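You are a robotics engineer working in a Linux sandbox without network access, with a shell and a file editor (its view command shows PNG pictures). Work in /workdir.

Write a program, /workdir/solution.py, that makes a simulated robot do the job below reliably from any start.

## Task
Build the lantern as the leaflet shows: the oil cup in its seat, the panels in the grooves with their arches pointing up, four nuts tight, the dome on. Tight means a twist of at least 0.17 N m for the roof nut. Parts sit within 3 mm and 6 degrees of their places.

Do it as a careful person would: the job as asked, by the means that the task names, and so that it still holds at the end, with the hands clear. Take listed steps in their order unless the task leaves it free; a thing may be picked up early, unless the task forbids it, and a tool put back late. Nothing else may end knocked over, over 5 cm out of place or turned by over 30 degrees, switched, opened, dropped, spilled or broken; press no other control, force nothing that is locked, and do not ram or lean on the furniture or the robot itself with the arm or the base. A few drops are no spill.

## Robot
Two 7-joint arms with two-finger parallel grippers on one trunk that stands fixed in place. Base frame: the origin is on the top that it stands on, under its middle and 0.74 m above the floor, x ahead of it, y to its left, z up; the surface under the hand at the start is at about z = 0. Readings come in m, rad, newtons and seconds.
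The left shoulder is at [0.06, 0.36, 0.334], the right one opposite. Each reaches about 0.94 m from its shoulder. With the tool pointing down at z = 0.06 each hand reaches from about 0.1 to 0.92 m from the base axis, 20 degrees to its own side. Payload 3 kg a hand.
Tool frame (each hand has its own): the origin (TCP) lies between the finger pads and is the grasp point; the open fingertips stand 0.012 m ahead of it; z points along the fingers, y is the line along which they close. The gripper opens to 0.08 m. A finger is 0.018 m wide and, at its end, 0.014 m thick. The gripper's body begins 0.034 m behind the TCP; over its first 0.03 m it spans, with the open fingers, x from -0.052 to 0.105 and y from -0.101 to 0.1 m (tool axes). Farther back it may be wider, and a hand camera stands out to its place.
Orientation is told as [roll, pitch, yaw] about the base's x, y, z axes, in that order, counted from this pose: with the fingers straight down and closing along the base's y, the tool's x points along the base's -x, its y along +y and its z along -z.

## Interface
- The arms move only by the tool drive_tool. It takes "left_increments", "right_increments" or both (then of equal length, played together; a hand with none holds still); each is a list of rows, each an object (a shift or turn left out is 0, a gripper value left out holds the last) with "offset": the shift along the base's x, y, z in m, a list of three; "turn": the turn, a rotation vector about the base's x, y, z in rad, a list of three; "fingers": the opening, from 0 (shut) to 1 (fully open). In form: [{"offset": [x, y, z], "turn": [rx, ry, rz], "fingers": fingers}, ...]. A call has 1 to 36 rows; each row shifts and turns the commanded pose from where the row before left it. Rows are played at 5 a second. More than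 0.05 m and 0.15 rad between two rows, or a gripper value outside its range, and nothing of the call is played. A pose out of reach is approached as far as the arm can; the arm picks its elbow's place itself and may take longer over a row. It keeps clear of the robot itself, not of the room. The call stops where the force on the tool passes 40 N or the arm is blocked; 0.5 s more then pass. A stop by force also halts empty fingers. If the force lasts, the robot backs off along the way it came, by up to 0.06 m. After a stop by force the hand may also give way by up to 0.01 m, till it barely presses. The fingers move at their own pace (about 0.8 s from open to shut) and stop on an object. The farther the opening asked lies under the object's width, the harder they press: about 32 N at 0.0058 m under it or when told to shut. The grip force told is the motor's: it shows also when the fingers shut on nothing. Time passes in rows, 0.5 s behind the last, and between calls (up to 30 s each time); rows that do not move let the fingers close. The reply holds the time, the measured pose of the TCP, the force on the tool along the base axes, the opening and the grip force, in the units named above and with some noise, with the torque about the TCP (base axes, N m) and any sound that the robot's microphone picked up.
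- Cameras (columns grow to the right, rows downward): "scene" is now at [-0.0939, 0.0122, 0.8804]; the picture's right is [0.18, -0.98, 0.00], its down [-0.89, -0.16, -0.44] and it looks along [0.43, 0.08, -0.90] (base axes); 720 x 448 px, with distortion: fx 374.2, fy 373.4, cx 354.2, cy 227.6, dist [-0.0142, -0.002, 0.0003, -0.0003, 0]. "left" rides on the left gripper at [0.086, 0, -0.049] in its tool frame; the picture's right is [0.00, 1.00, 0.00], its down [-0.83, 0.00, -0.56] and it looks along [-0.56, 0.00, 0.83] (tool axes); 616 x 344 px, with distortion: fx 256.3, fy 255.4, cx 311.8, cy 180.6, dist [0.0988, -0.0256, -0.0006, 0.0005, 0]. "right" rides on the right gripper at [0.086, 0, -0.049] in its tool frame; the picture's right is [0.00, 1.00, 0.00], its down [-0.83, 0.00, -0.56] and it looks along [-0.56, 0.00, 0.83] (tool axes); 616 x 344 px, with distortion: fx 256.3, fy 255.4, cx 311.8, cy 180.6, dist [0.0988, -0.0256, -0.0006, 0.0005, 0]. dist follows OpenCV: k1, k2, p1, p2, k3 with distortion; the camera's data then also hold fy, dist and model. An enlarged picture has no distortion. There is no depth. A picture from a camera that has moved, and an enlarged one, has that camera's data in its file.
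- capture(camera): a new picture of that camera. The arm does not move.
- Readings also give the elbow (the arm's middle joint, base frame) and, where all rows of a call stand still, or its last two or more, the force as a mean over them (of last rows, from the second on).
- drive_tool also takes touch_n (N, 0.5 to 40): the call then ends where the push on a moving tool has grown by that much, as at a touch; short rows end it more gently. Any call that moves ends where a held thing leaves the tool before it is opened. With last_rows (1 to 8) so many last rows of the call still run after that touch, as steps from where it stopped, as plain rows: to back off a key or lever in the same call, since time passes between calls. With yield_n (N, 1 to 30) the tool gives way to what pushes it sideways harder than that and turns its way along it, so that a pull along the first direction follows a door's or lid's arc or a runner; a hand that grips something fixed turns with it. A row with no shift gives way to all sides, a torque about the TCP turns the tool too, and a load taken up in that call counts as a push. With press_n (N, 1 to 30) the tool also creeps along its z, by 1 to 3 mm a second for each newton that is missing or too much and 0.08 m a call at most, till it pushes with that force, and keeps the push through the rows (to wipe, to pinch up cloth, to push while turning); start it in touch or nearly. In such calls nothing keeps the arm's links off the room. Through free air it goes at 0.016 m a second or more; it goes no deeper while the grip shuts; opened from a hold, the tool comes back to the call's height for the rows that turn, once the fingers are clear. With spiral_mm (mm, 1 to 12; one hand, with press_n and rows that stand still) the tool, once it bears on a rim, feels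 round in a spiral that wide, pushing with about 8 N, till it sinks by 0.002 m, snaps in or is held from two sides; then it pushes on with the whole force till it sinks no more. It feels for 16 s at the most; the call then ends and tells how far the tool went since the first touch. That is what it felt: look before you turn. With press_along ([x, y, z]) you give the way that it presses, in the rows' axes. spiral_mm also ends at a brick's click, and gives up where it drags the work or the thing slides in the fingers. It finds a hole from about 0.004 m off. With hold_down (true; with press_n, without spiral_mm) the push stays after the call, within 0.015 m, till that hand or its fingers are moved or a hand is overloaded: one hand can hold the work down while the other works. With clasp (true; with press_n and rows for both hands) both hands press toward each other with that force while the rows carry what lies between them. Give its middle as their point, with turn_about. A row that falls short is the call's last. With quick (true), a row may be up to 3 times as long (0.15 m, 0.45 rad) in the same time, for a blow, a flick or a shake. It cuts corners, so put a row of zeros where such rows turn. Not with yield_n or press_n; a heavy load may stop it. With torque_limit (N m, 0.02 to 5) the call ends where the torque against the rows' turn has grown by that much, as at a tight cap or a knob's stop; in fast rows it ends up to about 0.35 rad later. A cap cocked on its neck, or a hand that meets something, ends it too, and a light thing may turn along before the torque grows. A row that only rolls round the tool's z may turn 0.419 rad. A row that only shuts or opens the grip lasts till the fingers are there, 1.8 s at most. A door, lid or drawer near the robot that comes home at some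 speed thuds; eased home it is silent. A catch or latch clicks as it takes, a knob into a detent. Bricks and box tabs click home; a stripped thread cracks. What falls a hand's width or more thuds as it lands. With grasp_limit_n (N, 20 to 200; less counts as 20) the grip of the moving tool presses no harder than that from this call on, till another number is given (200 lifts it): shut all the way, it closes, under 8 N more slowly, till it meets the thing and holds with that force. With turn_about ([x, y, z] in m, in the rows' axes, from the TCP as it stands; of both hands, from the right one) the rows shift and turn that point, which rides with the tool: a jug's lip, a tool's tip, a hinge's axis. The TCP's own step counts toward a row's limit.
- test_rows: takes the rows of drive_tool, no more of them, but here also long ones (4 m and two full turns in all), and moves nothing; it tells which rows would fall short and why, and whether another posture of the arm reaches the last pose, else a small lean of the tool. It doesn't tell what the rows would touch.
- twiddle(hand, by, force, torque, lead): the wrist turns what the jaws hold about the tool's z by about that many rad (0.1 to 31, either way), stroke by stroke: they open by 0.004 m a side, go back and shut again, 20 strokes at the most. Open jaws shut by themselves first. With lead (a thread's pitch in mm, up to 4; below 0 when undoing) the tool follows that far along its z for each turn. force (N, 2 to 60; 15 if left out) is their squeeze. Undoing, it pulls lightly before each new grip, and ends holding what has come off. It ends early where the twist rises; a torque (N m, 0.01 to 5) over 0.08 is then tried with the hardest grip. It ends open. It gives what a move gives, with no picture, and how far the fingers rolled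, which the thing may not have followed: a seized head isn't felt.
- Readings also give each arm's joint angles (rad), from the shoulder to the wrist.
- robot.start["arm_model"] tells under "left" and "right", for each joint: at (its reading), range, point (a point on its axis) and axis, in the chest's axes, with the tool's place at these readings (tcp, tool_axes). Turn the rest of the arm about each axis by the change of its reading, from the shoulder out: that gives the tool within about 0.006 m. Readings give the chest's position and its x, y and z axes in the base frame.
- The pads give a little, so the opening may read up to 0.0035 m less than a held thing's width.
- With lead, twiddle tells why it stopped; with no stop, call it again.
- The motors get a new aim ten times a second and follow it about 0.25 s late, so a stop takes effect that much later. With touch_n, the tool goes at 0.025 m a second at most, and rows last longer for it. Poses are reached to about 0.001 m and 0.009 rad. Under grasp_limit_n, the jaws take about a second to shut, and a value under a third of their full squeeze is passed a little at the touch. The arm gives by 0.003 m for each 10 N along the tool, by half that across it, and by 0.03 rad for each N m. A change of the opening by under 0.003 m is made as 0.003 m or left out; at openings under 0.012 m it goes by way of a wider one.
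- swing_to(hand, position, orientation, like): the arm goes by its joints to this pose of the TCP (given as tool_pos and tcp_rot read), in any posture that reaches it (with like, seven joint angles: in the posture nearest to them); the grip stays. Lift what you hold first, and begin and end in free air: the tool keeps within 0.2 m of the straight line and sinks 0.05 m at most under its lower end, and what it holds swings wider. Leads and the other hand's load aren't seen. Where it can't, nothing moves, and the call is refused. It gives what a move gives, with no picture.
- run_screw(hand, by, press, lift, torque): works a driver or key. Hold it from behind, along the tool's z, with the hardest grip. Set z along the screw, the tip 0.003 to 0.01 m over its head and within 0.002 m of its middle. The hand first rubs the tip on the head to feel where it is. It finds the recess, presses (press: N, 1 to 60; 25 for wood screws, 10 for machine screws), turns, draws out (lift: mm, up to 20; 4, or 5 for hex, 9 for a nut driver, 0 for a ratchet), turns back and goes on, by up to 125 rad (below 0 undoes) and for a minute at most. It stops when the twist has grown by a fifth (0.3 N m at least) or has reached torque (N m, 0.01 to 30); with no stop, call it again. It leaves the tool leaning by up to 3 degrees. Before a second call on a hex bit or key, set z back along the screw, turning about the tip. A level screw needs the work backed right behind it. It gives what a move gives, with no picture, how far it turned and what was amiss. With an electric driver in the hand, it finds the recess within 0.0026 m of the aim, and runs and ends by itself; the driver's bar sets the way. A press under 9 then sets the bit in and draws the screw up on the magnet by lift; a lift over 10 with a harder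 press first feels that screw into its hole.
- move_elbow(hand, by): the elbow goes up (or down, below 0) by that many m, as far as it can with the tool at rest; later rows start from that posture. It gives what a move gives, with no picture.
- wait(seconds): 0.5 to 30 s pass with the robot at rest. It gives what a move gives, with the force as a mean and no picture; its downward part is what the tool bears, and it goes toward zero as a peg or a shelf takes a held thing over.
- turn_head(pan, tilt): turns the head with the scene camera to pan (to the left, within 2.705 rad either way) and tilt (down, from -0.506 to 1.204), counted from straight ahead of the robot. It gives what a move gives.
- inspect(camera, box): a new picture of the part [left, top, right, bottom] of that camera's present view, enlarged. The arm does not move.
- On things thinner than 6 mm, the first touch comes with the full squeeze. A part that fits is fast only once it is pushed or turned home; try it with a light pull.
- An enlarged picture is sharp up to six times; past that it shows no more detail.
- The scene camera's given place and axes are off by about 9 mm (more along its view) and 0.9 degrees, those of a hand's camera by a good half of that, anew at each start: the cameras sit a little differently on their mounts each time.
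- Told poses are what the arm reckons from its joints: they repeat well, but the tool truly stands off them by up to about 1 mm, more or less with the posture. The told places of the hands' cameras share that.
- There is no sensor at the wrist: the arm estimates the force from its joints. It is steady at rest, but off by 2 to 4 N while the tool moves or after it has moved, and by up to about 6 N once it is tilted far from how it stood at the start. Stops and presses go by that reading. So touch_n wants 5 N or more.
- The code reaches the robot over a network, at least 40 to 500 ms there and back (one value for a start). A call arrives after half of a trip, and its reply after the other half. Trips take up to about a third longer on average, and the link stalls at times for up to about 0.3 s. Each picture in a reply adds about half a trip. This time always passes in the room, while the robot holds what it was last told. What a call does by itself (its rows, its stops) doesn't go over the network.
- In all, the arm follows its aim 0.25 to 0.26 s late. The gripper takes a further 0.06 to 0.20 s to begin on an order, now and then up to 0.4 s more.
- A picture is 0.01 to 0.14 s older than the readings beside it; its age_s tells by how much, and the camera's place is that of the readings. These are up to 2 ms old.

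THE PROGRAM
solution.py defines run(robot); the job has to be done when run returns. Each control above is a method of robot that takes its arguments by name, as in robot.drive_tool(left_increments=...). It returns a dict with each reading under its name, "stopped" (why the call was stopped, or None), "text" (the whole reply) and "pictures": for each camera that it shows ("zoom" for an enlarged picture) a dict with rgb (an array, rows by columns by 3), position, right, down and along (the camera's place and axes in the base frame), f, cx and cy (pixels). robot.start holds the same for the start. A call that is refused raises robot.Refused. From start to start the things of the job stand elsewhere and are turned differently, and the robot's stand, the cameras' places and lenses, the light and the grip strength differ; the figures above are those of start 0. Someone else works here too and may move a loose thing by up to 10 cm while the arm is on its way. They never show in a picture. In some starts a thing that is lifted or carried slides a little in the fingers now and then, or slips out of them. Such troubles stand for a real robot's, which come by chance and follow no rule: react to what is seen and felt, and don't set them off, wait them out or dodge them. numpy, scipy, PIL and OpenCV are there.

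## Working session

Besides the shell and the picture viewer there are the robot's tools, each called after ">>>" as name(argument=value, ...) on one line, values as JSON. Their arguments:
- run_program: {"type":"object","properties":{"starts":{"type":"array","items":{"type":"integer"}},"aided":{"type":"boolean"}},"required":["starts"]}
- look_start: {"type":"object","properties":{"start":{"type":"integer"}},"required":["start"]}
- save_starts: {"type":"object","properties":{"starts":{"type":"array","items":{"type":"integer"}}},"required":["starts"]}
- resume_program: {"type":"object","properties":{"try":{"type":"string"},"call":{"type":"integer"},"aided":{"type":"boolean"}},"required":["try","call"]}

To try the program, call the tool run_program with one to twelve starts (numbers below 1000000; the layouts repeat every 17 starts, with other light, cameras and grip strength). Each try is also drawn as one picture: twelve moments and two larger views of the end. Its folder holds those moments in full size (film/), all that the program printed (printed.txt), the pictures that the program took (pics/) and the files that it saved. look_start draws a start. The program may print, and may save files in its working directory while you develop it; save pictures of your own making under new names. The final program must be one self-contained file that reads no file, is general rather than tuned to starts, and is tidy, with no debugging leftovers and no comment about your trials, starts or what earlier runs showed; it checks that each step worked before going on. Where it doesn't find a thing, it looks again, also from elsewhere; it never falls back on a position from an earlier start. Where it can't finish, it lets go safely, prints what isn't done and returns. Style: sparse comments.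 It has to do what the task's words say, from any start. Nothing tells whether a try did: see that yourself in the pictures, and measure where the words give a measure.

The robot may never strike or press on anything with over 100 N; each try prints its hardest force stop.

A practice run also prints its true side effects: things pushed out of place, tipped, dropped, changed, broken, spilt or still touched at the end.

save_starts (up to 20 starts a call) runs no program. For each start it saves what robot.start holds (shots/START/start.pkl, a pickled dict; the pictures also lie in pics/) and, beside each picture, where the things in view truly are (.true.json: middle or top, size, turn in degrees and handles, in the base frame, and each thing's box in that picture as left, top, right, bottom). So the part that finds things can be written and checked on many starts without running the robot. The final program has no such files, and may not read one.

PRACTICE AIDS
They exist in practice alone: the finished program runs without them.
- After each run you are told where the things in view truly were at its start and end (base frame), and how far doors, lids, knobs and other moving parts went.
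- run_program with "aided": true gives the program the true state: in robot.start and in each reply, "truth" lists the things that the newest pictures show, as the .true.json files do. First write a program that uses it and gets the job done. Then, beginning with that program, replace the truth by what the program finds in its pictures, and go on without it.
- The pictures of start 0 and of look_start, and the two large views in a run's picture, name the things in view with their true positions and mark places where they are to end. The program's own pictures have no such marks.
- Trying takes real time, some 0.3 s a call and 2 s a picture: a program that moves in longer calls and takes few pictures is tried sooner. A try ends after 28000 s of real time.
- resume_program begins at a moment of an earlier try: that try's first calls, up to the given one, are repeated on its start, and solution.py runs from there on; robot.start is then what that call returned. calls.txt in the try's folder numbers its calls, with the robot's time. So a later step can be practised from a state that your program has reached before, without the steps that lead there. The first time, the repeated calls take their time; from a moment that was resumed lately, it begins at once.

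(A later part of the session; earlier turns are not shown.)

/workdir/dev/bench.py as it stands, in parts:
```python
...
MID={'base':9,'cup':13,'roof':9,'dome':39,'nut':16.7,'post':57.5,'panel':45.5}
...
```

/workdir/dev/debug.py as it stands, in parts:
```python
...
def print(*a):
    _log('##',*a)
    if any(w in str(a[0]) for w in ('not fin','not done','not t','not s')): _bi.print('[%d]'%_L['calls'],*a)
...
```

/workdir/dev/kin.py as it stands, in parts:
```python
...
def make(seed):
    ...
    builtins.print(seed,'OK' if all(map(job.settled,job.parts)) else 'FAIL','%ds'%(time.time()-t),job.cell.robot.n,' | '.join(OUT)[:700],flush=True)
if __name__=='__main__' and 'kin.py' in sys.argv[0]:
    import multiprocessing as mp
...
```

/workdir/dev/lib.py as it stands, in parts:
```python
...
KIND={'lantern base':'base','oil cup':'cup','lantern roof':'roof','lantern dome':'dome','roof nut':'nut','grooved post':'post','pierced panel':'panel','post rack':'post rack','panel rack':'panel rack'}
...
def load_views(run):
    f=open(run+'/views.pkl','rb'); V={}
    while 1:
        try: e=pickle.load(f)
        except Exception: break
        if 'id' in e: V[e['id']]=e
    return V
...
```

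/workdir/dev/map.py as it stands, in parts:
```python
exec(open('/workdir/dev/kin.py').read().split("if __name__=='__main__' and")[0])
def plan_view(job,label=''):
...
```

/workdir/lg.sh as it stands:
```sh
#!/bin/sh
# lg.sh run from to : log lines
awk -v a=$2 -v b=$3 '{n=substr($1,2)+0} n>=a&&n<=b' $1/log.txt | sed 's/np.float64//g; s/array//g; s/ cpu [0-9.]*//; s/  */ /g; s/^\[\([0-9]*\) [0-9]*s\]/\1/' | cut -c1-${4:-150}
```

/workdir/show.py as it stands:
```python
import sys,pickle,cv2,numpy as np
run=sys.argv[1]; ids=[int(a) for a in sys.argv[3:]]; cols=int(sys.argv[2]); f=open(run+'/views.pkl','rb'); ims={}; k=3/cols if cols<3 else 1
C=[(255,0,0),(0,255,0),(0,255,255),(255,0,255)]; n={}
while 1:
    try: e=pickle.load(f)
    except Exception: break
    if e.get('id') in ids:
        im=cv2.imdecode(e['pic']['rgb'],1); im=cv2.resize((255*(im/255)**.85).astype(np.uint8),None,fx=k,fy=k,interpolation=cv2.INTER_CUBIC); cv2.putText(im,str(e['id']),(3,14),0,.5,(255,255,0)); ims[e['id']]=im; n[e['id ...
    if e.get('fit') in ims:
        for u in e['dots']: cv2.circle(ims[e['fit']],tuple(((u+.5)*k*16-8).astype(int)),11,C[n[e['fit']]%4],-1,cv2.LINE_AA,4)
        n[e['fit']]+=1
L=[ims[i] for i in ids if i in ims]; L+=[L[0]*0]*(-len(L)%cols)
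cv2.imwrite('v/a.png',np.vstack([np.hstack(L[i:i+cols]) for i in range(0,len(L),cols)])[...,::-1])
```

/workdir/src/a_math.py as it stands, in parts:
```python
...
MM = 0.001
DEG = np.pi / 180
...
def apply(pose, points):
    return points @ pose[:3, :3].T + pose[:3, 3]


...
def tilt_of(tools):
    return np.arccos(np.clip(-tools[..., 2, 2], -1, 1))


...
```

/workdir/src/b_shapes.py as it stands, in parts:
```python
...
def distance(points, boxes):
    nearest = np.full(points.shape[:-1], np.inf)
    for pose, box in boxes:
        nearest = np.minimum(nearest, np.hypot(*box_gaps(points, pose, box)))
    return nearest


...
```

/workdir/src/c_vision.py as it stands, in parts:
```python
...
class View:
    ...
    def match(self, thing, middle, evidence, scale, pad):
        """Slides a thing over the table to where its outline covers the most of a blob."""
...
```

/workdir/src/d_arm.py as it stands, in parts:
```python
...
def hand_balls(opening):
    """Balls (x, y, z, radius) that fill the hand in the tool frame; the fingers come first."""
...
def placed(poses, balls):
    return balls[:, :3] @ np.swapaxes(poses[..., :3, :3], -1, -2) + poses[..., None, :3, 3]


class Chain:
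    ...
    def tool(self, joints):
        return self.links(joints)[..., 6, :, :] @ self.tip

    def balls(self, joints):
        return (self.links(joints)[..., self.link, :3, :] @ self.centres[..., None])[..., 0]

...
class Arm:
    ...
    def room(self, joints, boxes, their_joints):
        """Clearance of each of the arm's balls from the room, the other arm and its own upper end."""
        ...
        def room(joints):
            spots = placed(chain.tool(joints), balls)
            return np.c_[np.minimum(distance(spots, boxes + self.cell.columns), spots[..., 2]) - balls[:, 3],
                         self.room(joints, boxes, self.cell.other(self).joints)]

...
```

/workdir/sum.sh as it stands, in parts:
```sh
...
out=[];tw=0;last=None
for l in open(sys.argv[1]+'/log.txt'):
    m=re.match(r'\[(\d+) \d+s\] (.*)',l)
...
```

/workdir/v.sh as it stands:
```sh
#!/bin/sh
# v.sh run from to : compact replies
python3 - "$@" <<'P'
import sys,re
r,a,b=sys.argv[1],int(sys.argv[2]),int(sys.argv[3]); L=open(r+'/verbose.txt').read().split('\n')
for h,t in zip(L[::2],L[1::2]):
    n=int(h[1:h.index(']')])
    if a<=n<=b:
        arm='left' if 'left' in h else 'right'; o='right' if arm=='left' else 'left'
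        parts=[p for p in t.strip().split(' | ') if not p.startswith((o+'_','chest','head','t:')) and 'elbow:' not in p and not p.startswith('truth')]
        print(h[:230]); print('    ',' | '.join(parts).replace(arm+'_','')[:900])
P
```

```bash
cd /workdir; ./lg.sh runs/033_start2 994 1022 | grep "fit"; ./v.sh runs/033_start2 1003 1025 | cut -c1-330 | sed 's/| joint angles.*//; s/| tcp_rot/ rot/; s/| contact_force/ F/; s/| wrist_torque/ T/; s/drive_tool {.left_increments.: //'; python3 show.py runs/033_start2 2 1003 1012 1014 998
```

```text
998 fit v998 nut 0.63 mv [1.7 1.8 0. ] [0. 0. 0.] err [ 0.5 0. -0.3] 0.0 tilt 0.0/0
1001 fit v1001 nut 0.68 mv [-0.9 0.7 0. ] [0. 0. 0.] err [-0.5 0.7 -0.3] 0.0 tilt 0.0/0
1003 fit v1003 nut 0.58 mv [-0.1 0.3 0. ] [0. 0. 0.] err [-0.6 1. -0.3] 0.0 tilt 0.0/0
1012 fit v1012 nut* 0.47 mv [-0.3 -0.7 0. ] [ 0. -0. -0.] err [ 0.5 -0.4 0.2] 0.0 tilt 0.1/0
1012 fit v1012 nut* 0.49 mv [-2.4 -1.1 2.3] [ 0.4 -1.2 0. ] err [-1.9 -1. -1.5] 0.0 tilt 1.2/0
1012 fit v1012 nut* 0.27 mv [-6. -2.1 0.1] [-2.6 9.2 -0. ] err [ -2.5 -1.1 -11.9] 0.0 tilt 9.7/0
1012 fit v1012 base 0.60 mv [-0.1 -0.4 0. ] [ 0. 0. -0.1] err [-0.5 -3.4 -0. ] 0.4 tilt 0.0/0
1014 fit v1014 nut* 0.29 mv [1.1 0.7 0. ] [-0. 0. -0.] err [2.4 1.1 1.6] 0.0 tilt 0.2/0
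1014 fit v1014 nut* 0.57 mv [-1.6 -2.3 -0.5] [ 2.8 -1.4 0. ] err [-0.7 -2.7 -2.9] 0.0 tilt 3.3/0
1014 fit v1014 nut* 0.26 mv [-3.7 -8.8 4.1] [-8.6 4.3 -0. ] err [-1.1 -5.9 -6.5] 0.0 tilt 9.4/0
1014 fit v1014 roof 0.67 mv [0.5 0.6 0. ] [0. 0. 0.1] err [ 0.5 -0.2 -0. ] -0.2 tilt 0.0/0
[1004] '1 rows sum [ -0.19   0.34 -11.65] [-0.32  0.08  0.27] []'} 
     tool_pos: [0.5001, 0.3433, 0.044]  rot: [-0.002, -0.002, -0.785]  F: [0.3, 0.5, -1.1]  T: [0.12, 0.0, 0.27] | opening: 0.0413 | grasp_force: 0.0 
[1005] '7 rows sum [  0.31  -0.26 -27.5 ] [ 0.16 -0.   -0.25] []', 'touch_n': 7} 
     tool_pos: [0.5006, 0.343, 0.0167]  rot: [-0.002, 0.0, -0.796]  F: [-0.3, 1.1, -0.6]  T: [0.11, -0.05, 0.02] | opening: 0.0413 | grasp_force: 0.1 
[1006] '1 rows sum [0 0 0] [0. 0. 0.] [0.0]'} 
     tool_pos: [0.5006, 0.343, 0.0167]  rot: [-0.002, -0.002, -0.796]  F: [-0.4, 1.0, -0.4] | mean force: [-0.35, 1.07, -0.48]  T: [0.1, -0.03, 0.0] | opening: 0.0242 | grasp_force: 40.6 
[1007] '2 rows sum [0. 0. 4.] [0. 0. 0.] []'} 
     tool_pos: [0.5005, 0.3431, 0.0209]  rot: [-0.002, -0.002, -0.796]  F: [-0.5, -0.4, -0.7]  T: [0.31, -0.12, 0.13] | opening: 0.0242 | grasp_force: 41.3 
[1008] '4 rows sum [ 0.  0. 16.] [0. 0. 0.] []'} 
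     tool_pos: [0.4999, 0.3427, 0.0366]  rot: [-0.002, 0.0, -0.796]  F: [2.1, 0.4, -2.0]  T: [0.13, 0.33, 0.0] | opening: 0.0242 | grasp_force: 40.9 
[1009] '2 rows sum [ 0.  0. 50.] [0. 0. 0.] []'} 
     tool_pos: [0.4998, 0.3423, 0.0866]  rot: [-0.003, 0.0, -0.796]  F: [0.1, 1.4, -1.5]  T: [-0.14, 0.29, 0.0] | opening: 0.0242 | grasp_force: 41.0 
[1010] swing_to {'hand': 'left', 'position': [0.404, 0.093, 0.227], 'orientation': [-0.081, -0.037, -2.43], 'like': [1.215, -0.16, -0.563, 2.504, -0.085, 0.862, -1.711]} 
     tool_pos: [0.4044, 0.0931, 0.2268]  rot: [-0.084, -0.037, -2.43]  F: [-0.7, 2.3, -2.0]  T: [-0.03, 0.06, 0.09] | opening: 0.0242 | grasp_force: 41.3 
[1011] swing_to {'hand': 'left', 'position': [0.314, 0.003, 0.195], 'orientation': [-0.0, 0.0, -2.871], 'like': [1.115, -0.101, -0.165, 2.589, -0.027, 0.653, -1.899]} 
     tool_pos: [0.3136, 0.0032, 0.1942]  rot: [0.0, -0.002, -2.869]  F: [-0.1, 0.9, -1.7]  T: [0.16, 0.11, 0.31] | opening: 0.0242 | grasp_force: 40.8 
[1013] '7 rows sum [ -0.81   2.8  -48.5 ] [ 0.07 -0.09 47.97] []'} 
     tool_pos: [0.3129, 0.0059, 0.1466]  rot: [0.002, 0.004, -2.04]  F: [-0.5, 0.6, -0.8]  T: [0.03, 0.15, 0.18] | opening: 0.0238 | grasp_force: 40.8 
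[1015] '1 rows sum [ 2.5   3.95 -0.61] [-2.93  1.58  0.52] []'} 
     tool_pos: [0.3155, 0.0099, 0.1457]  rot: [0.002, -0.054, -2.022]  F: [0.2, 0.0, -1.5]  T: [0.16, 0.17, 0.2] | opening: 0.0238 | grasp_force: 41.6 
[1016] '1 rows sum [-0.1  -0.05 -2.71] [ 0.04  0.09 -0.51] []'} 
     tool_pos: [0.3156, 0.0104, 0.1427]  rot: [-0.007, -0.056, -2.031]  F: [0.0, 0.2, -1.2]  T: [0.12, 0.12, 0.22] | opening: 0.0238 | grasp_force: 41.1 
[1017] '1 rows sum [-0.2  -0.55 -2.71] [-0.09 -0.42  0.03] []'} 
     tool_pos: [0.3153, 0.01, 0.1404]  rot: [0.002, -0.054, -2.033]  F: [1.5, 0.3, -1.5]  T: [0.12, 0.31, 0.12] | opening: 0.0238 | grasp_force: 40.6 
[1018] '4 rows sum [ 0.1  -0.15 -7.41] [0.04 0.09 0.12] []', 'touch_n': 6} 
     tool_pos: [0.3149, 0.0093, 0.1331]  rot: [0.002, -0.052, -2.033]  F: [-2.0, -3.5, 0.1]  T: [0.31, 0.2, 0.16] | opening: 0.0238 | grasp_force: 40.9 
[1019] '12 rows sum [0 0 0] [  0.     0.   -95.68] []', 'press_n': 5, 'press_along': [0, 0, -1], 'turn_about': [-0.002, -0.004, -0.021]} 
     tool_pos: [0.3164, 0.005, 0.1326]  rot: [0.002, -0.058, 2.583]  F: [-3.0, 5.6, 4.7]  T: [-0.17, 0.08, 0.14] | opening: 0.0238 | grasp_force: 41.0 
[1020] '2 rows sum [ 0.    0.   17.39] [0. 0. 0.] []'} 
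     tool_pos: [0.317, 0.0057, 0.1414]  rot: [0.011, -0.063, 2.585]  F: [3.0, 1.6, -22.3]  T: [-0.55, 0.41, 0.2] | opening: 0.0238 | grasp_force: 40.8 
[1021] '1 rows sum [0 0 0] [0. 0. 0.] [0.0]'} 
     tool_pos: [0.317, 0.0057, 0.1415]  rot: [0.011, -0.063, 2.585]  F: [2.5, 1.7, -21.7] | mean force: [2.57, 1.71, -21.9]  T: [-0.51, 0.39, 0.19] | opening: 0.024 | grasp_force: 40.8 
[1022] '4 rows sum [ 0.   0.  78.5] [0. 0. 0.] []'} 
     tool_pos: [0.3171, 0.0029, 0.2286]  rot: [0.004, -0.051, 2.583]  F: [0.6, -0.2, 0.0]  T: [0.19, 0.15, 0.19] | opening: 0.0 | grasp_force: 22.8 
[1023] '1 rows sum [0 0 0] [0. 0. 0.] [0.0]'} 
     tool_pos: [0.3171, 0.0028, 0.2288]  rot: [0.004, -0.051, 2.583]  F: [0.5, 0.8, 0.6] | mean force: [0.57, 0.71, 0.51]  T: [0.16, 0.2, 0.35] | opening: 0.0 | grasp_force: 22.5 
[1024] '1 rows sum [0 0 0] [0. 0. 0.] [1.0]'} 
     tool_pos: [0.3171, 0.0029, 0.2285]  rot: [0.004, -0.051, 2.583]  F: [0.5, 0.8, 0.6] | mean force: [0.5, 0.82, 0.59]  T: [0.17, 0.2, 0.33] | opening: 0.0795 | grasp_force: 0.1 
[1025] drive_tool {'right_increments': '1 rows sum [0 0 0] [0. 0. 0.] [1.0]'} 
     tool_pos: [0.3313, -0.3601, 0.6132]  rot: [-0.004, 0.0, 0.002]  F: [0.0, -1.2, -1.1] | mean force: [0.02, -1.24, -1.09]  T: [0.02, 0.12, -0.11] | opening: 0.0797 | grasp_force: 0.0 
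```

View /workdir/v/a.png

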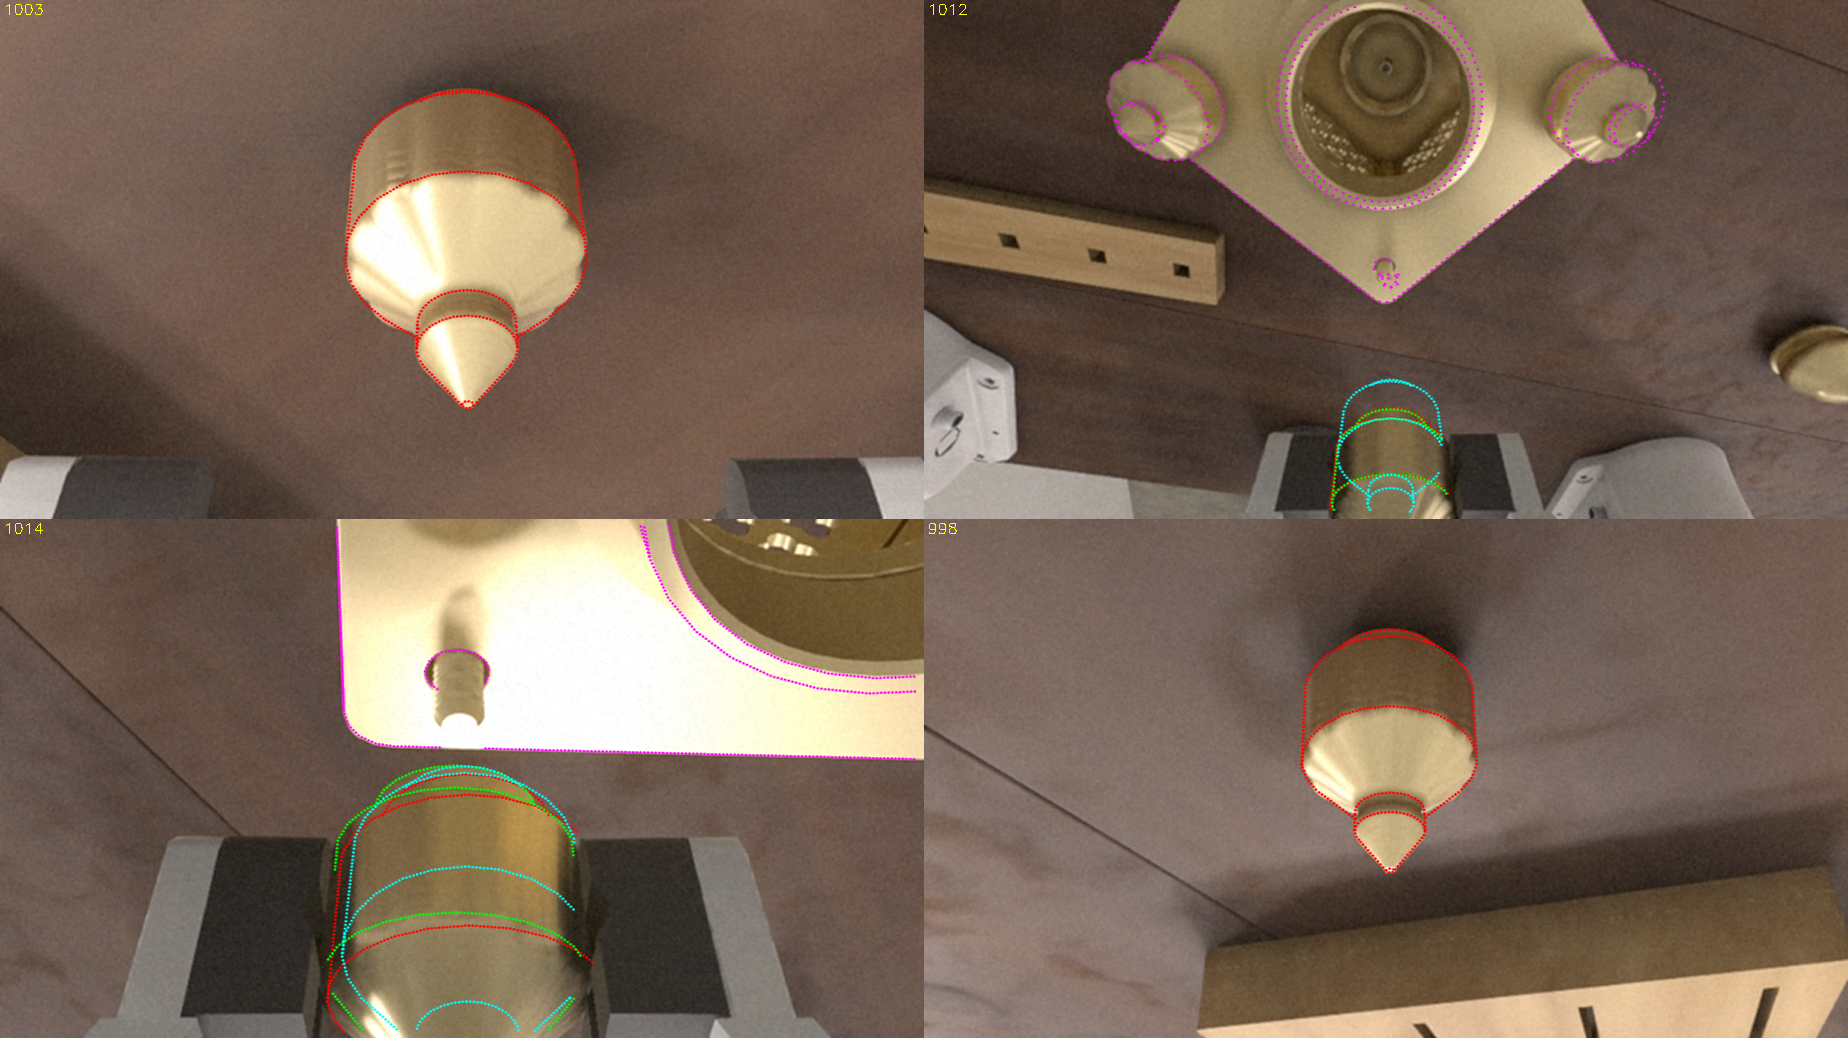

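```bash
cd /workdir; cat > /tmp/t.py <<'EOF'
exec(open('/workdir/dev/bench.py').read())
for r in sorted(glob.glob('runs/02[3-5]*')+glob.glob('runs/03[23]*')):
    V=load_views(r); last=None; out=[]; n=0
    for i,e in V.items():
        H=[(k,p) for k,p,h in e['state'] if h==e['arm']]
        if not H: last=None; continue
        k,p=H[0]; c=apply(p,np.array([0,0,MID[k]*MM])); T=[t for t in e['truth'] if KIND.get(t['name'])==k and norm(c-t['centre'])<.03]
        if not T: continue
        t=min(T,key=lambda t:norm(c-t['centre'])); loc=apply(inv(e['tool']),np.array(t['centre']))/MM; n+=1
        if last and last[0]==k and (abs(loc-last[1])[2]>1.2 or abs(loc-last[1])[0]>1.8 or abs(e['opening']-last[3])>.00035): out.append('%d %s d%s tilt %s>%s op %.1f tt%.0f'%(i,k,(loc-last[1]).round(1),last[2],t['tilt'],(e['opening']-last[3])/MM,tilt_of(e['tool'])/DEG))
        last=k,loc,t['tilt'],e['opening']
    print(r[5:],n,' | '.join(out)[:500])
EOF
python3 /tmp/t.py
```

```text
023_start21 26 517 panel d[ 2.1 -0.4 -0.7] tilt 0>5 op 0.0 tt19
023_start5 27 
024_start5 37 
024_start9 38 
025_start0 33 
025_start1 0 
025_start14 0 
025_start3 9 
025_start4 21 
025_start6 34 136 post d[ 0.3  0.6 -1.5] tilt 1>0 op 0.0 tt20
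025_start7 35 
025_start8 4 
032_start1 3 
032_start3 33 
032_start4 37 
032_start5 24 
033_start14 13 167 cup d[-0.1  0.6  8.2] tilt 0>0 op -0.4 tt1
033_start2 41 1014 nut d[-0.6 -0.4  1.4] tilt 0>0 op -0.4 tt0
033_start9 26 167 cup d[-0.2  0.7  8.1] tilt 1>0 op -0.4 tt0
```

```bash
cd /workdir; cat > /tmp/t.py <<'EOF'
import sys; sys.argv=['x']
exec(open('/workdir/dev/kin.py').read().split("if __name__=='__main__' and")[0])
import re
job,_=make(0); c=job.cell; array=np.array
def parts(arm,j,their):
    chain,other=arm.chain,c.other(arm).chain; balls=chain.balls(j); hand=hand_balls(.08)
    mine=np.vstack([balls,placed(chain.tool(j),hand)]); rm=np.r_[chain.radii,hand[:,3]]
    th=np.vstack([other.balls(their),placed(other.tool(their),hand)]); rt=np.r_[other.radii,hand[:,3]]
    D=cdist(mine,th)-rm[:,None]-rt; a,b=np.unravel_index(D.argmin(),D.shape)
    col=distance(mine[11:],c.columns)-rm[11:]; pole=distance(mine[3:],c.fixtures[2:4])-rm[3:]
    return 'arm-arm %.0f (%d,%d) col %.0f (%d) pole %.0f (%d) room %.0f'%(D.min()/MM,a,b,col.min()/MM,col.argmin()+11,pole.min()/MM,pole.argmin()+3,arm.room(j,c.fixtures[2:4],their).min()/MM)
for r in sorted(glob.glob('runs/03[23]*')):
    last=None
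    for l in open(r+'/log.txt'):
        m=re.match(r'\[(\d+).*REFUSED swing_to (\{.*\}) (\[.*\])',l)
        if m:
            k=eval(m[2]); J=eval(m[3].replace('array','np.array')); arm=c.arms[k['hand']=='right']; me,th=J[k['hand']=='right'],J[k['hand']=='left']
            if k['like']!=last: builtins.print(r[5:],m[1],k['hand'],k['position'],'\n   goal',parts(arm,np.array(k['like']),th),'\n   from',parts(arm,me,th),'dj',np.array(k['like'])-me)
            last=k['like']
EOF
python3 /tmp/t.py; grep -h -i "refus" runs/033_start2/calls.txt | cut -c1-300 | head -5
```

```text
032_start3 79 right [0.44, -0.18, 0.092] 
   goal arm-arm 415 (13,0) col 301 (14) pole 191 (8) room 163 
   from arm-arm 283 (15,0) col 169 (13) pole 91 (8) room 91 dj [-0.82  0.02  0.45 -0.23  0.87  0.11 -2.72]
033_start14 133 left [0.339, 0.16, 0.092] 
   goal arm-arm 430 (39,2) col 201 (13) pole 189 (6) room 160 
   from arm-arm 290 (15,2) col 196 (26) pole 131 (6) room 126 dj [-0.53 -0.17  0.19  0.17  0.84 -0.34 -2.59]
033_start14 189 right [0.141, 0.189, 0.221] 
   goal arm-arm 31 (39,0) col 69 (43) pole 75 (11) room 48 
   from arm-arm 32 (39,0) col 22 (34) pole 73 (11) room 22 dj [-0.06 -0.01  0.06 -0.   -0.01  0.02 -1.55]
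033_start2 108 left [0.136, -0.188, 0.278] 
   goal arm-arm -36 (26,2) col 63 (18) pole 25 (10) room 19 
   from arm-arm 128 (35,2) col 153 (43) pole 92 (10) room 92 dj [ 0.05 -0.15  0.2   0.05  0.01  0.11  1.82]
033_start2 816 right [0.211, 0.319, 0.287] 
   goal arm-arm -7 (26,0) col 57 (19) pole 66 (8) room 43 
   from arm-arm 93 (39,0) col 149 (22) pole 41 (11) room 41 dj [-0.01  0.33  0.21 -0.45 -0.14  0.14 -2.39]
033_start2 1137 right [0.211, 0.279, 0.228] 
   goal arm-arm -9 (35,0) col 27 (19) pole 62 (11) room 19 
   from arm-arm 235 (13,40) col 442 (22) pole 165 (11) room 165 dj [ 0.41  0.62  0.29 -0.13 -0.15 -0.45 -1.2 ]
```

```bash
cd /workdir && ls && wc -l src/* && cat mk.sh && cat src/a_math.py src/b_shapes.py
```

```text
__pycache__
dev
held.py
lg.sh
mk.sh
mont.py
pics
pk.py
resume.sh
runs
shots
show.py
slips.py
solution.py
src
src_old1
src_old2
start0
sum.sh
v
v.sh
   70 src/a_math.py
  188 src/b_shapes.py
  371 src/c_vision.py
  304 src/d_arm.py
  153 src/e_cell.py
  350 src/f_job.py
  377 src/g_job.py
 1813 total
#!/bin/sh
cd /workdir; if [ "$1" = final ]; then cat src/*.py > solution.py; else cat src/*.py dev/debug.py $1 > solution.py; fi; python3 -m py_compile solution.py
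"""Builds the lantern: oil cup, posts, panels, roof, nuts, dome.

Poses are 4 x 4 matrices in the base frame. Parts are found and measured by fitting their
shapes to the hand cameras' pictures; arm, grasp and posture are chosen with a collision model.
"""
from collections import namedtuple
from itertools import product

import cv2
import numpy as np
from numpy.linalg import inv, norm
from scipy.ndimage import map_coordinates
from scipy.sparse.csgraph import dijkstra
from scipy.spatial import ConvexHull
from scipy.spatial.distance import cdist
from scipy.spatial.transform import Rotation

MM = 0.001
DEG = np.pi / 180
SAME = np.eye(4)
FINGERS_DOWN = np.diag([-1., 1., -1., 1.])
RANDOM = np.random.default_rng(0)


class Trouble(Exception):
    """A step did not go as it should."""


def shift(x=0., y=0., z=0.):
    pose = np.eye(4)
    pose[:3, 3] = x, y, z
    return pose


def spin(x=0., y=0., z=0.):
    pose = np.eye(4)
    pose[:3, :3] = Rotation.from_rotvec([x, y, z]).as_matrix()
    return pose


def frame(position, axes):
    pose = shift(*position)
    pose[:3, :3] = Rotation.from_matrix(np.transpose(axes)).as_matrix()
    return pose


def apply(pose, points):
    return points @ pose[:3, :3].T + pose[:3, 3]


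def unit(vectors):
    return vectors / np.maximum(norm(vectors, axis=-1, keepdims=True), 1e-12)


def gap(start, goal):
    """Shift and rotation vector that lead from one pose to another."""
    turn = goal[..., :3, :3] @ np.swapaxes(start[..., :3, :3], -1, -2)
    return goal[..., :3, 3] - start[..., :3, 3], Rotation.from_matrix(turn).as_rotvec()


def heading(vector):
    return np.arctan2(vector[1], vector[0])


def tilt_of(tools):
    return np.arccos(np.clip(-tools[..., 2, 2], -1, 1))


def turns(count):
    return [spin(z=2 * np.pi * k / count) for k in range(count)]


# ---------------------------------------------------------------- shapes (given in mm)

def circle(count=24):
    angle = np.arange(count) * 2 * np.pi / count
    return np.c_[np.cos(angle), np.sin(angle)] * 2 / (1 + np.cos(np.pi / count))


def oblong(x=1., y=1., corner=0.):
    """Outline with these half widths and rounded corners."""
    steps = np.linspace(0, np.pi / 2, 5) if corner else np.zeros(1)
    signs = (1, 1), (-1, 1), (-1, -1), (1, -1)
    return np.array([(sx * (x - corner) + corner * np.cos(a), sy * (y - corner) + corner * np.sin(a))
                     for k, (sx, sy) in enumerate(signs) for a in steps + k * np.pi / 2])


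def slab(outline, low, high, place=SAME):
    return outline, [(0, low), (1, low), (1, high), (0, high)], place


def pit(outline, size, top, depth, x, y):
    return outline, [(1.2 * size, top), (size, top), (size, top - depth)], shift(x * MM, y * MM)


class Shape:
    """Edges and convex pieces of lofts: outlines scaled along a profile of (scale, z)."""

    def __init__(self, *lofts, bulk=()):
        edges, self.pieces = [], []
        for outline, profile, place in lofts:
            rings = apply(place, MM * np.array([np.c_[outline * s, [z] * len(outline)] for s, z in profile]))
            ahead = np.roll(rings, -1, 1)
            faces = unit(np.cross((ahead - rings)[1:] + (ahead - rings)[:-1], np.diff(rings, axis=0)))
            edges.append(np.stack([rings[1:-1], ahead[1:-1], faces[:-1], faces[1:]], 2))
            edges.append(np.stack([rings[:-1], rings[1:], faces, np.roll(faces, 1, 1)], 2))
            self.pieces += [np.vstack(rings[k:k + 2]) for k in range(len(profile) - 1)
                            if profile[k + 1][1] > profile[k][1]]
        self.edges = np.vstack([part.reshape(-1, 4, 3) for part in edges])
        self.sharp = np.sum(self.edges[:, 2] * self.edges[:, 3], 1) < np.cos(33 * DEG)
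        self.planes = [np.unique(ConvexHull(piece).equations.round(6), axis=0) for piece in self.pieces]
        self.points = np.vstack(self.pieces)
        # Rounded boxes for collision checks: half widths, corner radius, bottom, top.
        self.bulk = MM * np.array(bulk, float).reshape(-1, 5)


CORNERS = [(-41, -41), (41, -41), (41, 41), (-41, 41)]
GROOVED = np.array([(-7, -7), (7, -7), (7, -1.8), (3.3, -1.8), (3.3, 1.8), (7, 1.8), (7, 7), (1.8, 7),
                    (1.8, 3.3), (-1.8, 3.3), (-1.8, 7), (-7, 7)])
PANE = np.array([(-35, 0), (35, 0), (37, 4), (37, 91), (-37, 91), (-37, 4)])
DIAMOND = np.array([(4, 0), (0, 4), (-4, 0), (0, -4)])
FOOT = oblong(), [(0, 0), (2.85, 0), (4.35, 1.5), (4.35, 11)], SAME
STUD = circle(16), [(3, 103), (3, 114), (2, 115), (0, 115)], SAME
SHAPES = {
    'base': Shape(slab(oblong(55, 55, 6.4), 0, 13),
                  (circle(), [(14.7, 13), (14.7, 18), (12.4, 18), (12.4, 13)], SAME),
                  *[pit(oblong(), 4.75, 13, 10, *corner) for corner in CORNERS],
                  bulk=[(55, 55, 7, 0, 13), (15, 15, 15, 0, 18)]),
    'cup': Shape((circle(), [(0, 0), (8.5, 0), (10.9, 1.6), (10.9, 7.2), (18.7, 13.9), (20, 26.4), (17.7, 26.4),
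                             (17, 15)], SAME), bulk=[(20, 20, 20, 0, 30)]),
    'post': Shape(FOOT, slab(GROOVED, 11, 103), STUD, bulk=[(7, 7, 0, 0, 103), (3, 3, 3, 0, 115)]),
    'post ends': Shape(FOOT, STUD),
    'piercings': Shape(*[(DIAMOND, [(1.2, 1.2), (1, 1.2), (1, -1.2), (1.2, -1.2)],
                          shift(6.06 * MM * column, 0, (80 - 8.37 * row) * MM) @ spin(x=90 * DEG))
                         for row in range(6, 9) for column in (-4, -3, -2, 2, 3, 4) if (row + column) % 2 == 0],
                       slab(PANE, -1.2, 1.2, spin(x=90 * DEG))),
    'panel': Shape(slab(PANE, -1.2, 1.2, spin(x=90 * DEG)), bulk=[(37, 2, 0, 0, 91)]),
    'roof': Shape(slab(oblong(55, 55, 6.4), 0, 3.2),
                  (circle(32), [(33, 3.2), (27, 9.2), (27, 17.7), (24.8, 17.7), (24.8, 9)], SAME),
                  *[pit(circle(12), 3.85, 3.2, 3, *corner) for corner in CORNERS],
                  bulk=[(55, 55, 7, 0, 3), (27, 27, 27, 0, 18)]),
    'nut': Shape((circle(), [(0, 0), (8.6, 0), (8.6, 3), (12.3, 5), (12.2, 17), (4.7, 25), (4.7, 28),
                             (0.5, 34), (0, 34)], SAME), bulk=[(12.5, 12.5, 12.5, 0, 33.5)]),
    'dome': Shape((circle(), [(0, 0), (23, 0), (23, 7), (27.3, 7), (27.3, 9), (25, 10.5), (27.9, 18), (28.6, 23),
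                              (27.6, 28.5), (20.8, 40), (17.4, 44), (5, 52.5), (5, 54), (7.5, 57), (7.5, 66), (2, 70),
                              (0.6, 78), (0, 78)], SAME),
                  bulk=[(28.5, 28.5, 28.5, 0, 45), (8, 8, 8, 0, 78)]),
    'post rack': Shape(slab(oblong(100, 25), 0, 17), bulk=[(100, 25, 0, 0, 17)]),
    'panel rack': Shape(slab(oblong(50, 75), 0, 22), bulk=[(50, 75, 0, 0, 22)]),
    'leaflet': Shape(slab(np.array([(0, 0), (193, 0), (96.5, 265)]), 0, 420, spin(x=90 * DEG))),
    'finger': Shape(slab(oblong(9.5, 7.5), -8, 12, shift(y=7 * MM)), slab(oblong(11, 11), -36, -8, shift(y=17 * MM))),
}
RACKED = {'post rack': ('post', [shift(x * MM, 0, 6 * MM) for x in (-78, -26, 26, 78)]),
          'panel rack': ('panel', [shift(0, y * MM, 6 * MM) for y in (-60, -20, 20, 60)])}
# Where the parts belong in the base's frame.
PLACES = {'cup': [shift(z=13 * MM) @ yaw for yaw in turns(24)],
          'post': [side @ shift(-41 * MM, -41 * MM, 2 * MM) for side in turns(4)],
          'panel': [side @ shift(0, -41 * MM, 13 * MM) @ flip for side in turns(4) for flip in turns(2)],
          'roof': [shift(z=105 * MM) @ yaw for yaw in turns(4)],
          'nut': [side @ shift(-41 * MM, -41 * MM, 108 * MM) @ yaw for side in turns(4) for yaw in turns(24)],
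          'dome': [shift(z=116 * MM) @ yaw for yaw in turns(24)]}
GROOVE_TOPS = MM * np.array([(5, 0, 103), (0, 5, 103)])
LANTERN = 0.055, 0.055, 0, 0, 0.145
ROUND = 'cup', 'nut', 'dome'


def grounded(kind, pose):
    """The same attitude of a part, standing on the table over the origin."""
    points = apply(pose, SHAPES[kind].points)
    return shift(*-(points.min(0) + points.max(0))[:2] / 2, -points[:, 2].min()) @ pose


# The attitudes that a part can rest in on the table; the first is the one it is laid down in.
RESTS = {kind: [grounded(kind, spin(y=tilt * DEG) @ spin(z=(kind == 'panel') * np.pi / 2)) for tilt in tilts]
         for kind, tilts in (('cup', (84, 0, 180)), ('post', (90,)), ('panel', (90,)), ('roof', (0, 180, 160)),
                             ('nut', (93, 0, 123)), ('dome', (100, 0)))}
LYING = {kind: rests[0] for kind, rests in RESTS.items() if kind != 'roof'}
# The turns about its axis after which a part is taken for the same.
SPINS = {'post': turns(4), 'panel': turns(2), 'roof': turns(4), **dict.fromkeys(ROUND, turns(24))}
# What tells a part's head from its foot, and the turns that leave the rest of it much the same.
MARKS = {'post': ('post ends', [shift(z=0.057) @ spin(y=angle) @ shift(z=-0.057) for angle in (0, np.pi)]),
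         'panel': ('piercings', [shift(z=0.0455) @ spin(y=angle) @ shift(z=-0.0455) for angle in (0, np.pi)])}
# Edges of a pad of the open hand in the tool frame; they tell how the camera sits on its mount.
PAD_EDGES = MM * np.array([
    (7.8, 49.5, 11.6, 7.5, 41.1, 11.7), (9.8, 49.1, 8, 9.7, 49.2, -3),
    (9.2, 47.6, -5.5, -1.8, 47.7, -5.5), (-2.5, 40, 12.8, -6.3, 39.9, 11.7),
    (-7.5, 39.9, 9.6, -8.1, 40, 6.2), (-7.7, 39.8, 0.6, -7.7, 39.9, -4.4),
    (-7.6, 47.5, -5.1, -7.5, 42, -5)]).reshape(-1, 2, 3)


class Thing:
    """A part. Its place is relative to what holds it: a rack, the base, an arm, or nothing."""

    def __init__(self, kind, place=SAME, holder=None):
        self.kind, self.shape, self.load, self.holder = kind, SHAPES[kind], [], None
        self.attach(holder, place)
        if kind in RACKED:
            content, slots = RACKED[kind]
            for slot in slots:
                Thing(content, slot, self)

    @property
    def pose(self):
        return self.place if self.holder is None else self.holder.pose @ self.place

    def attach(self, holder, place):
        if self.holder is not None:
            self.holder.load.remove(self)
        if holder is not None:
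            holder.load.append(self)
        self.holder, self.place = holder, place

    def move(self, pose):
        self.place = pose if self.holder is None else inv(self.holder.pose) @ pose

    def boxes(self):
        return [(self.pose, box) for box in self.shape.bulk]

    def family(self):
        return [self] + [member for thing in self.load for member in thing.family()]


def upright(thing):
    return thing.pose[2, 2] > 0.95


def vacant(places, holder, thing):
    """Those of a holder's places that no other thing of this kind takes."""
    others = [other for other in holder.load if other.kind == thing.kind and other is not thing]
    return [place for place in places if all(norm((place - other.place)[:2, 3]) > 0.02 for other in others)]


def cloud(things):
    return np.vstack([apply(thing.pose, thing.shape.points) for thing in things])


def box_gaps(points, pose, box):
    """How far points lie beside and over or under a rounded box."""
    x, y, corner, low, high = box
    a, b, c = (pose[:3, :3].T @ (points - pose[:3, 3]).reshape(-1, 3).T).reshape(3, *points.shape[:-1])
    side = np.hypot(np.maximum(abs(a) - (x - corner), 0), np.maximum(abs(b) - (y - corner), 0)) - corner
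    return np.maximum(side, 0), np.maximum(np.maximum(low - c, c - high), 0)


def distance(points, boxes):
    nearest = np.full(points.shape[:-1], np.inf)
    for pose, box in boxes:
        nearest = np.minimum(nearest, np.hypot(*box_gaps(points, pose, box)))
    return nearest


def height(points, boxes):
    """Height of the table, or of the upright boxes, at these places."""
    tops = np.zeros(points.shape[:-1])
    for pose, box in boxes:
        if pose[2, 2] > 0.95:
            tops = np.maximum(tops, (box_gaps(points, pose, box)[0] == 0) * (pose[2, 3] + box[4]))
    return tops
```

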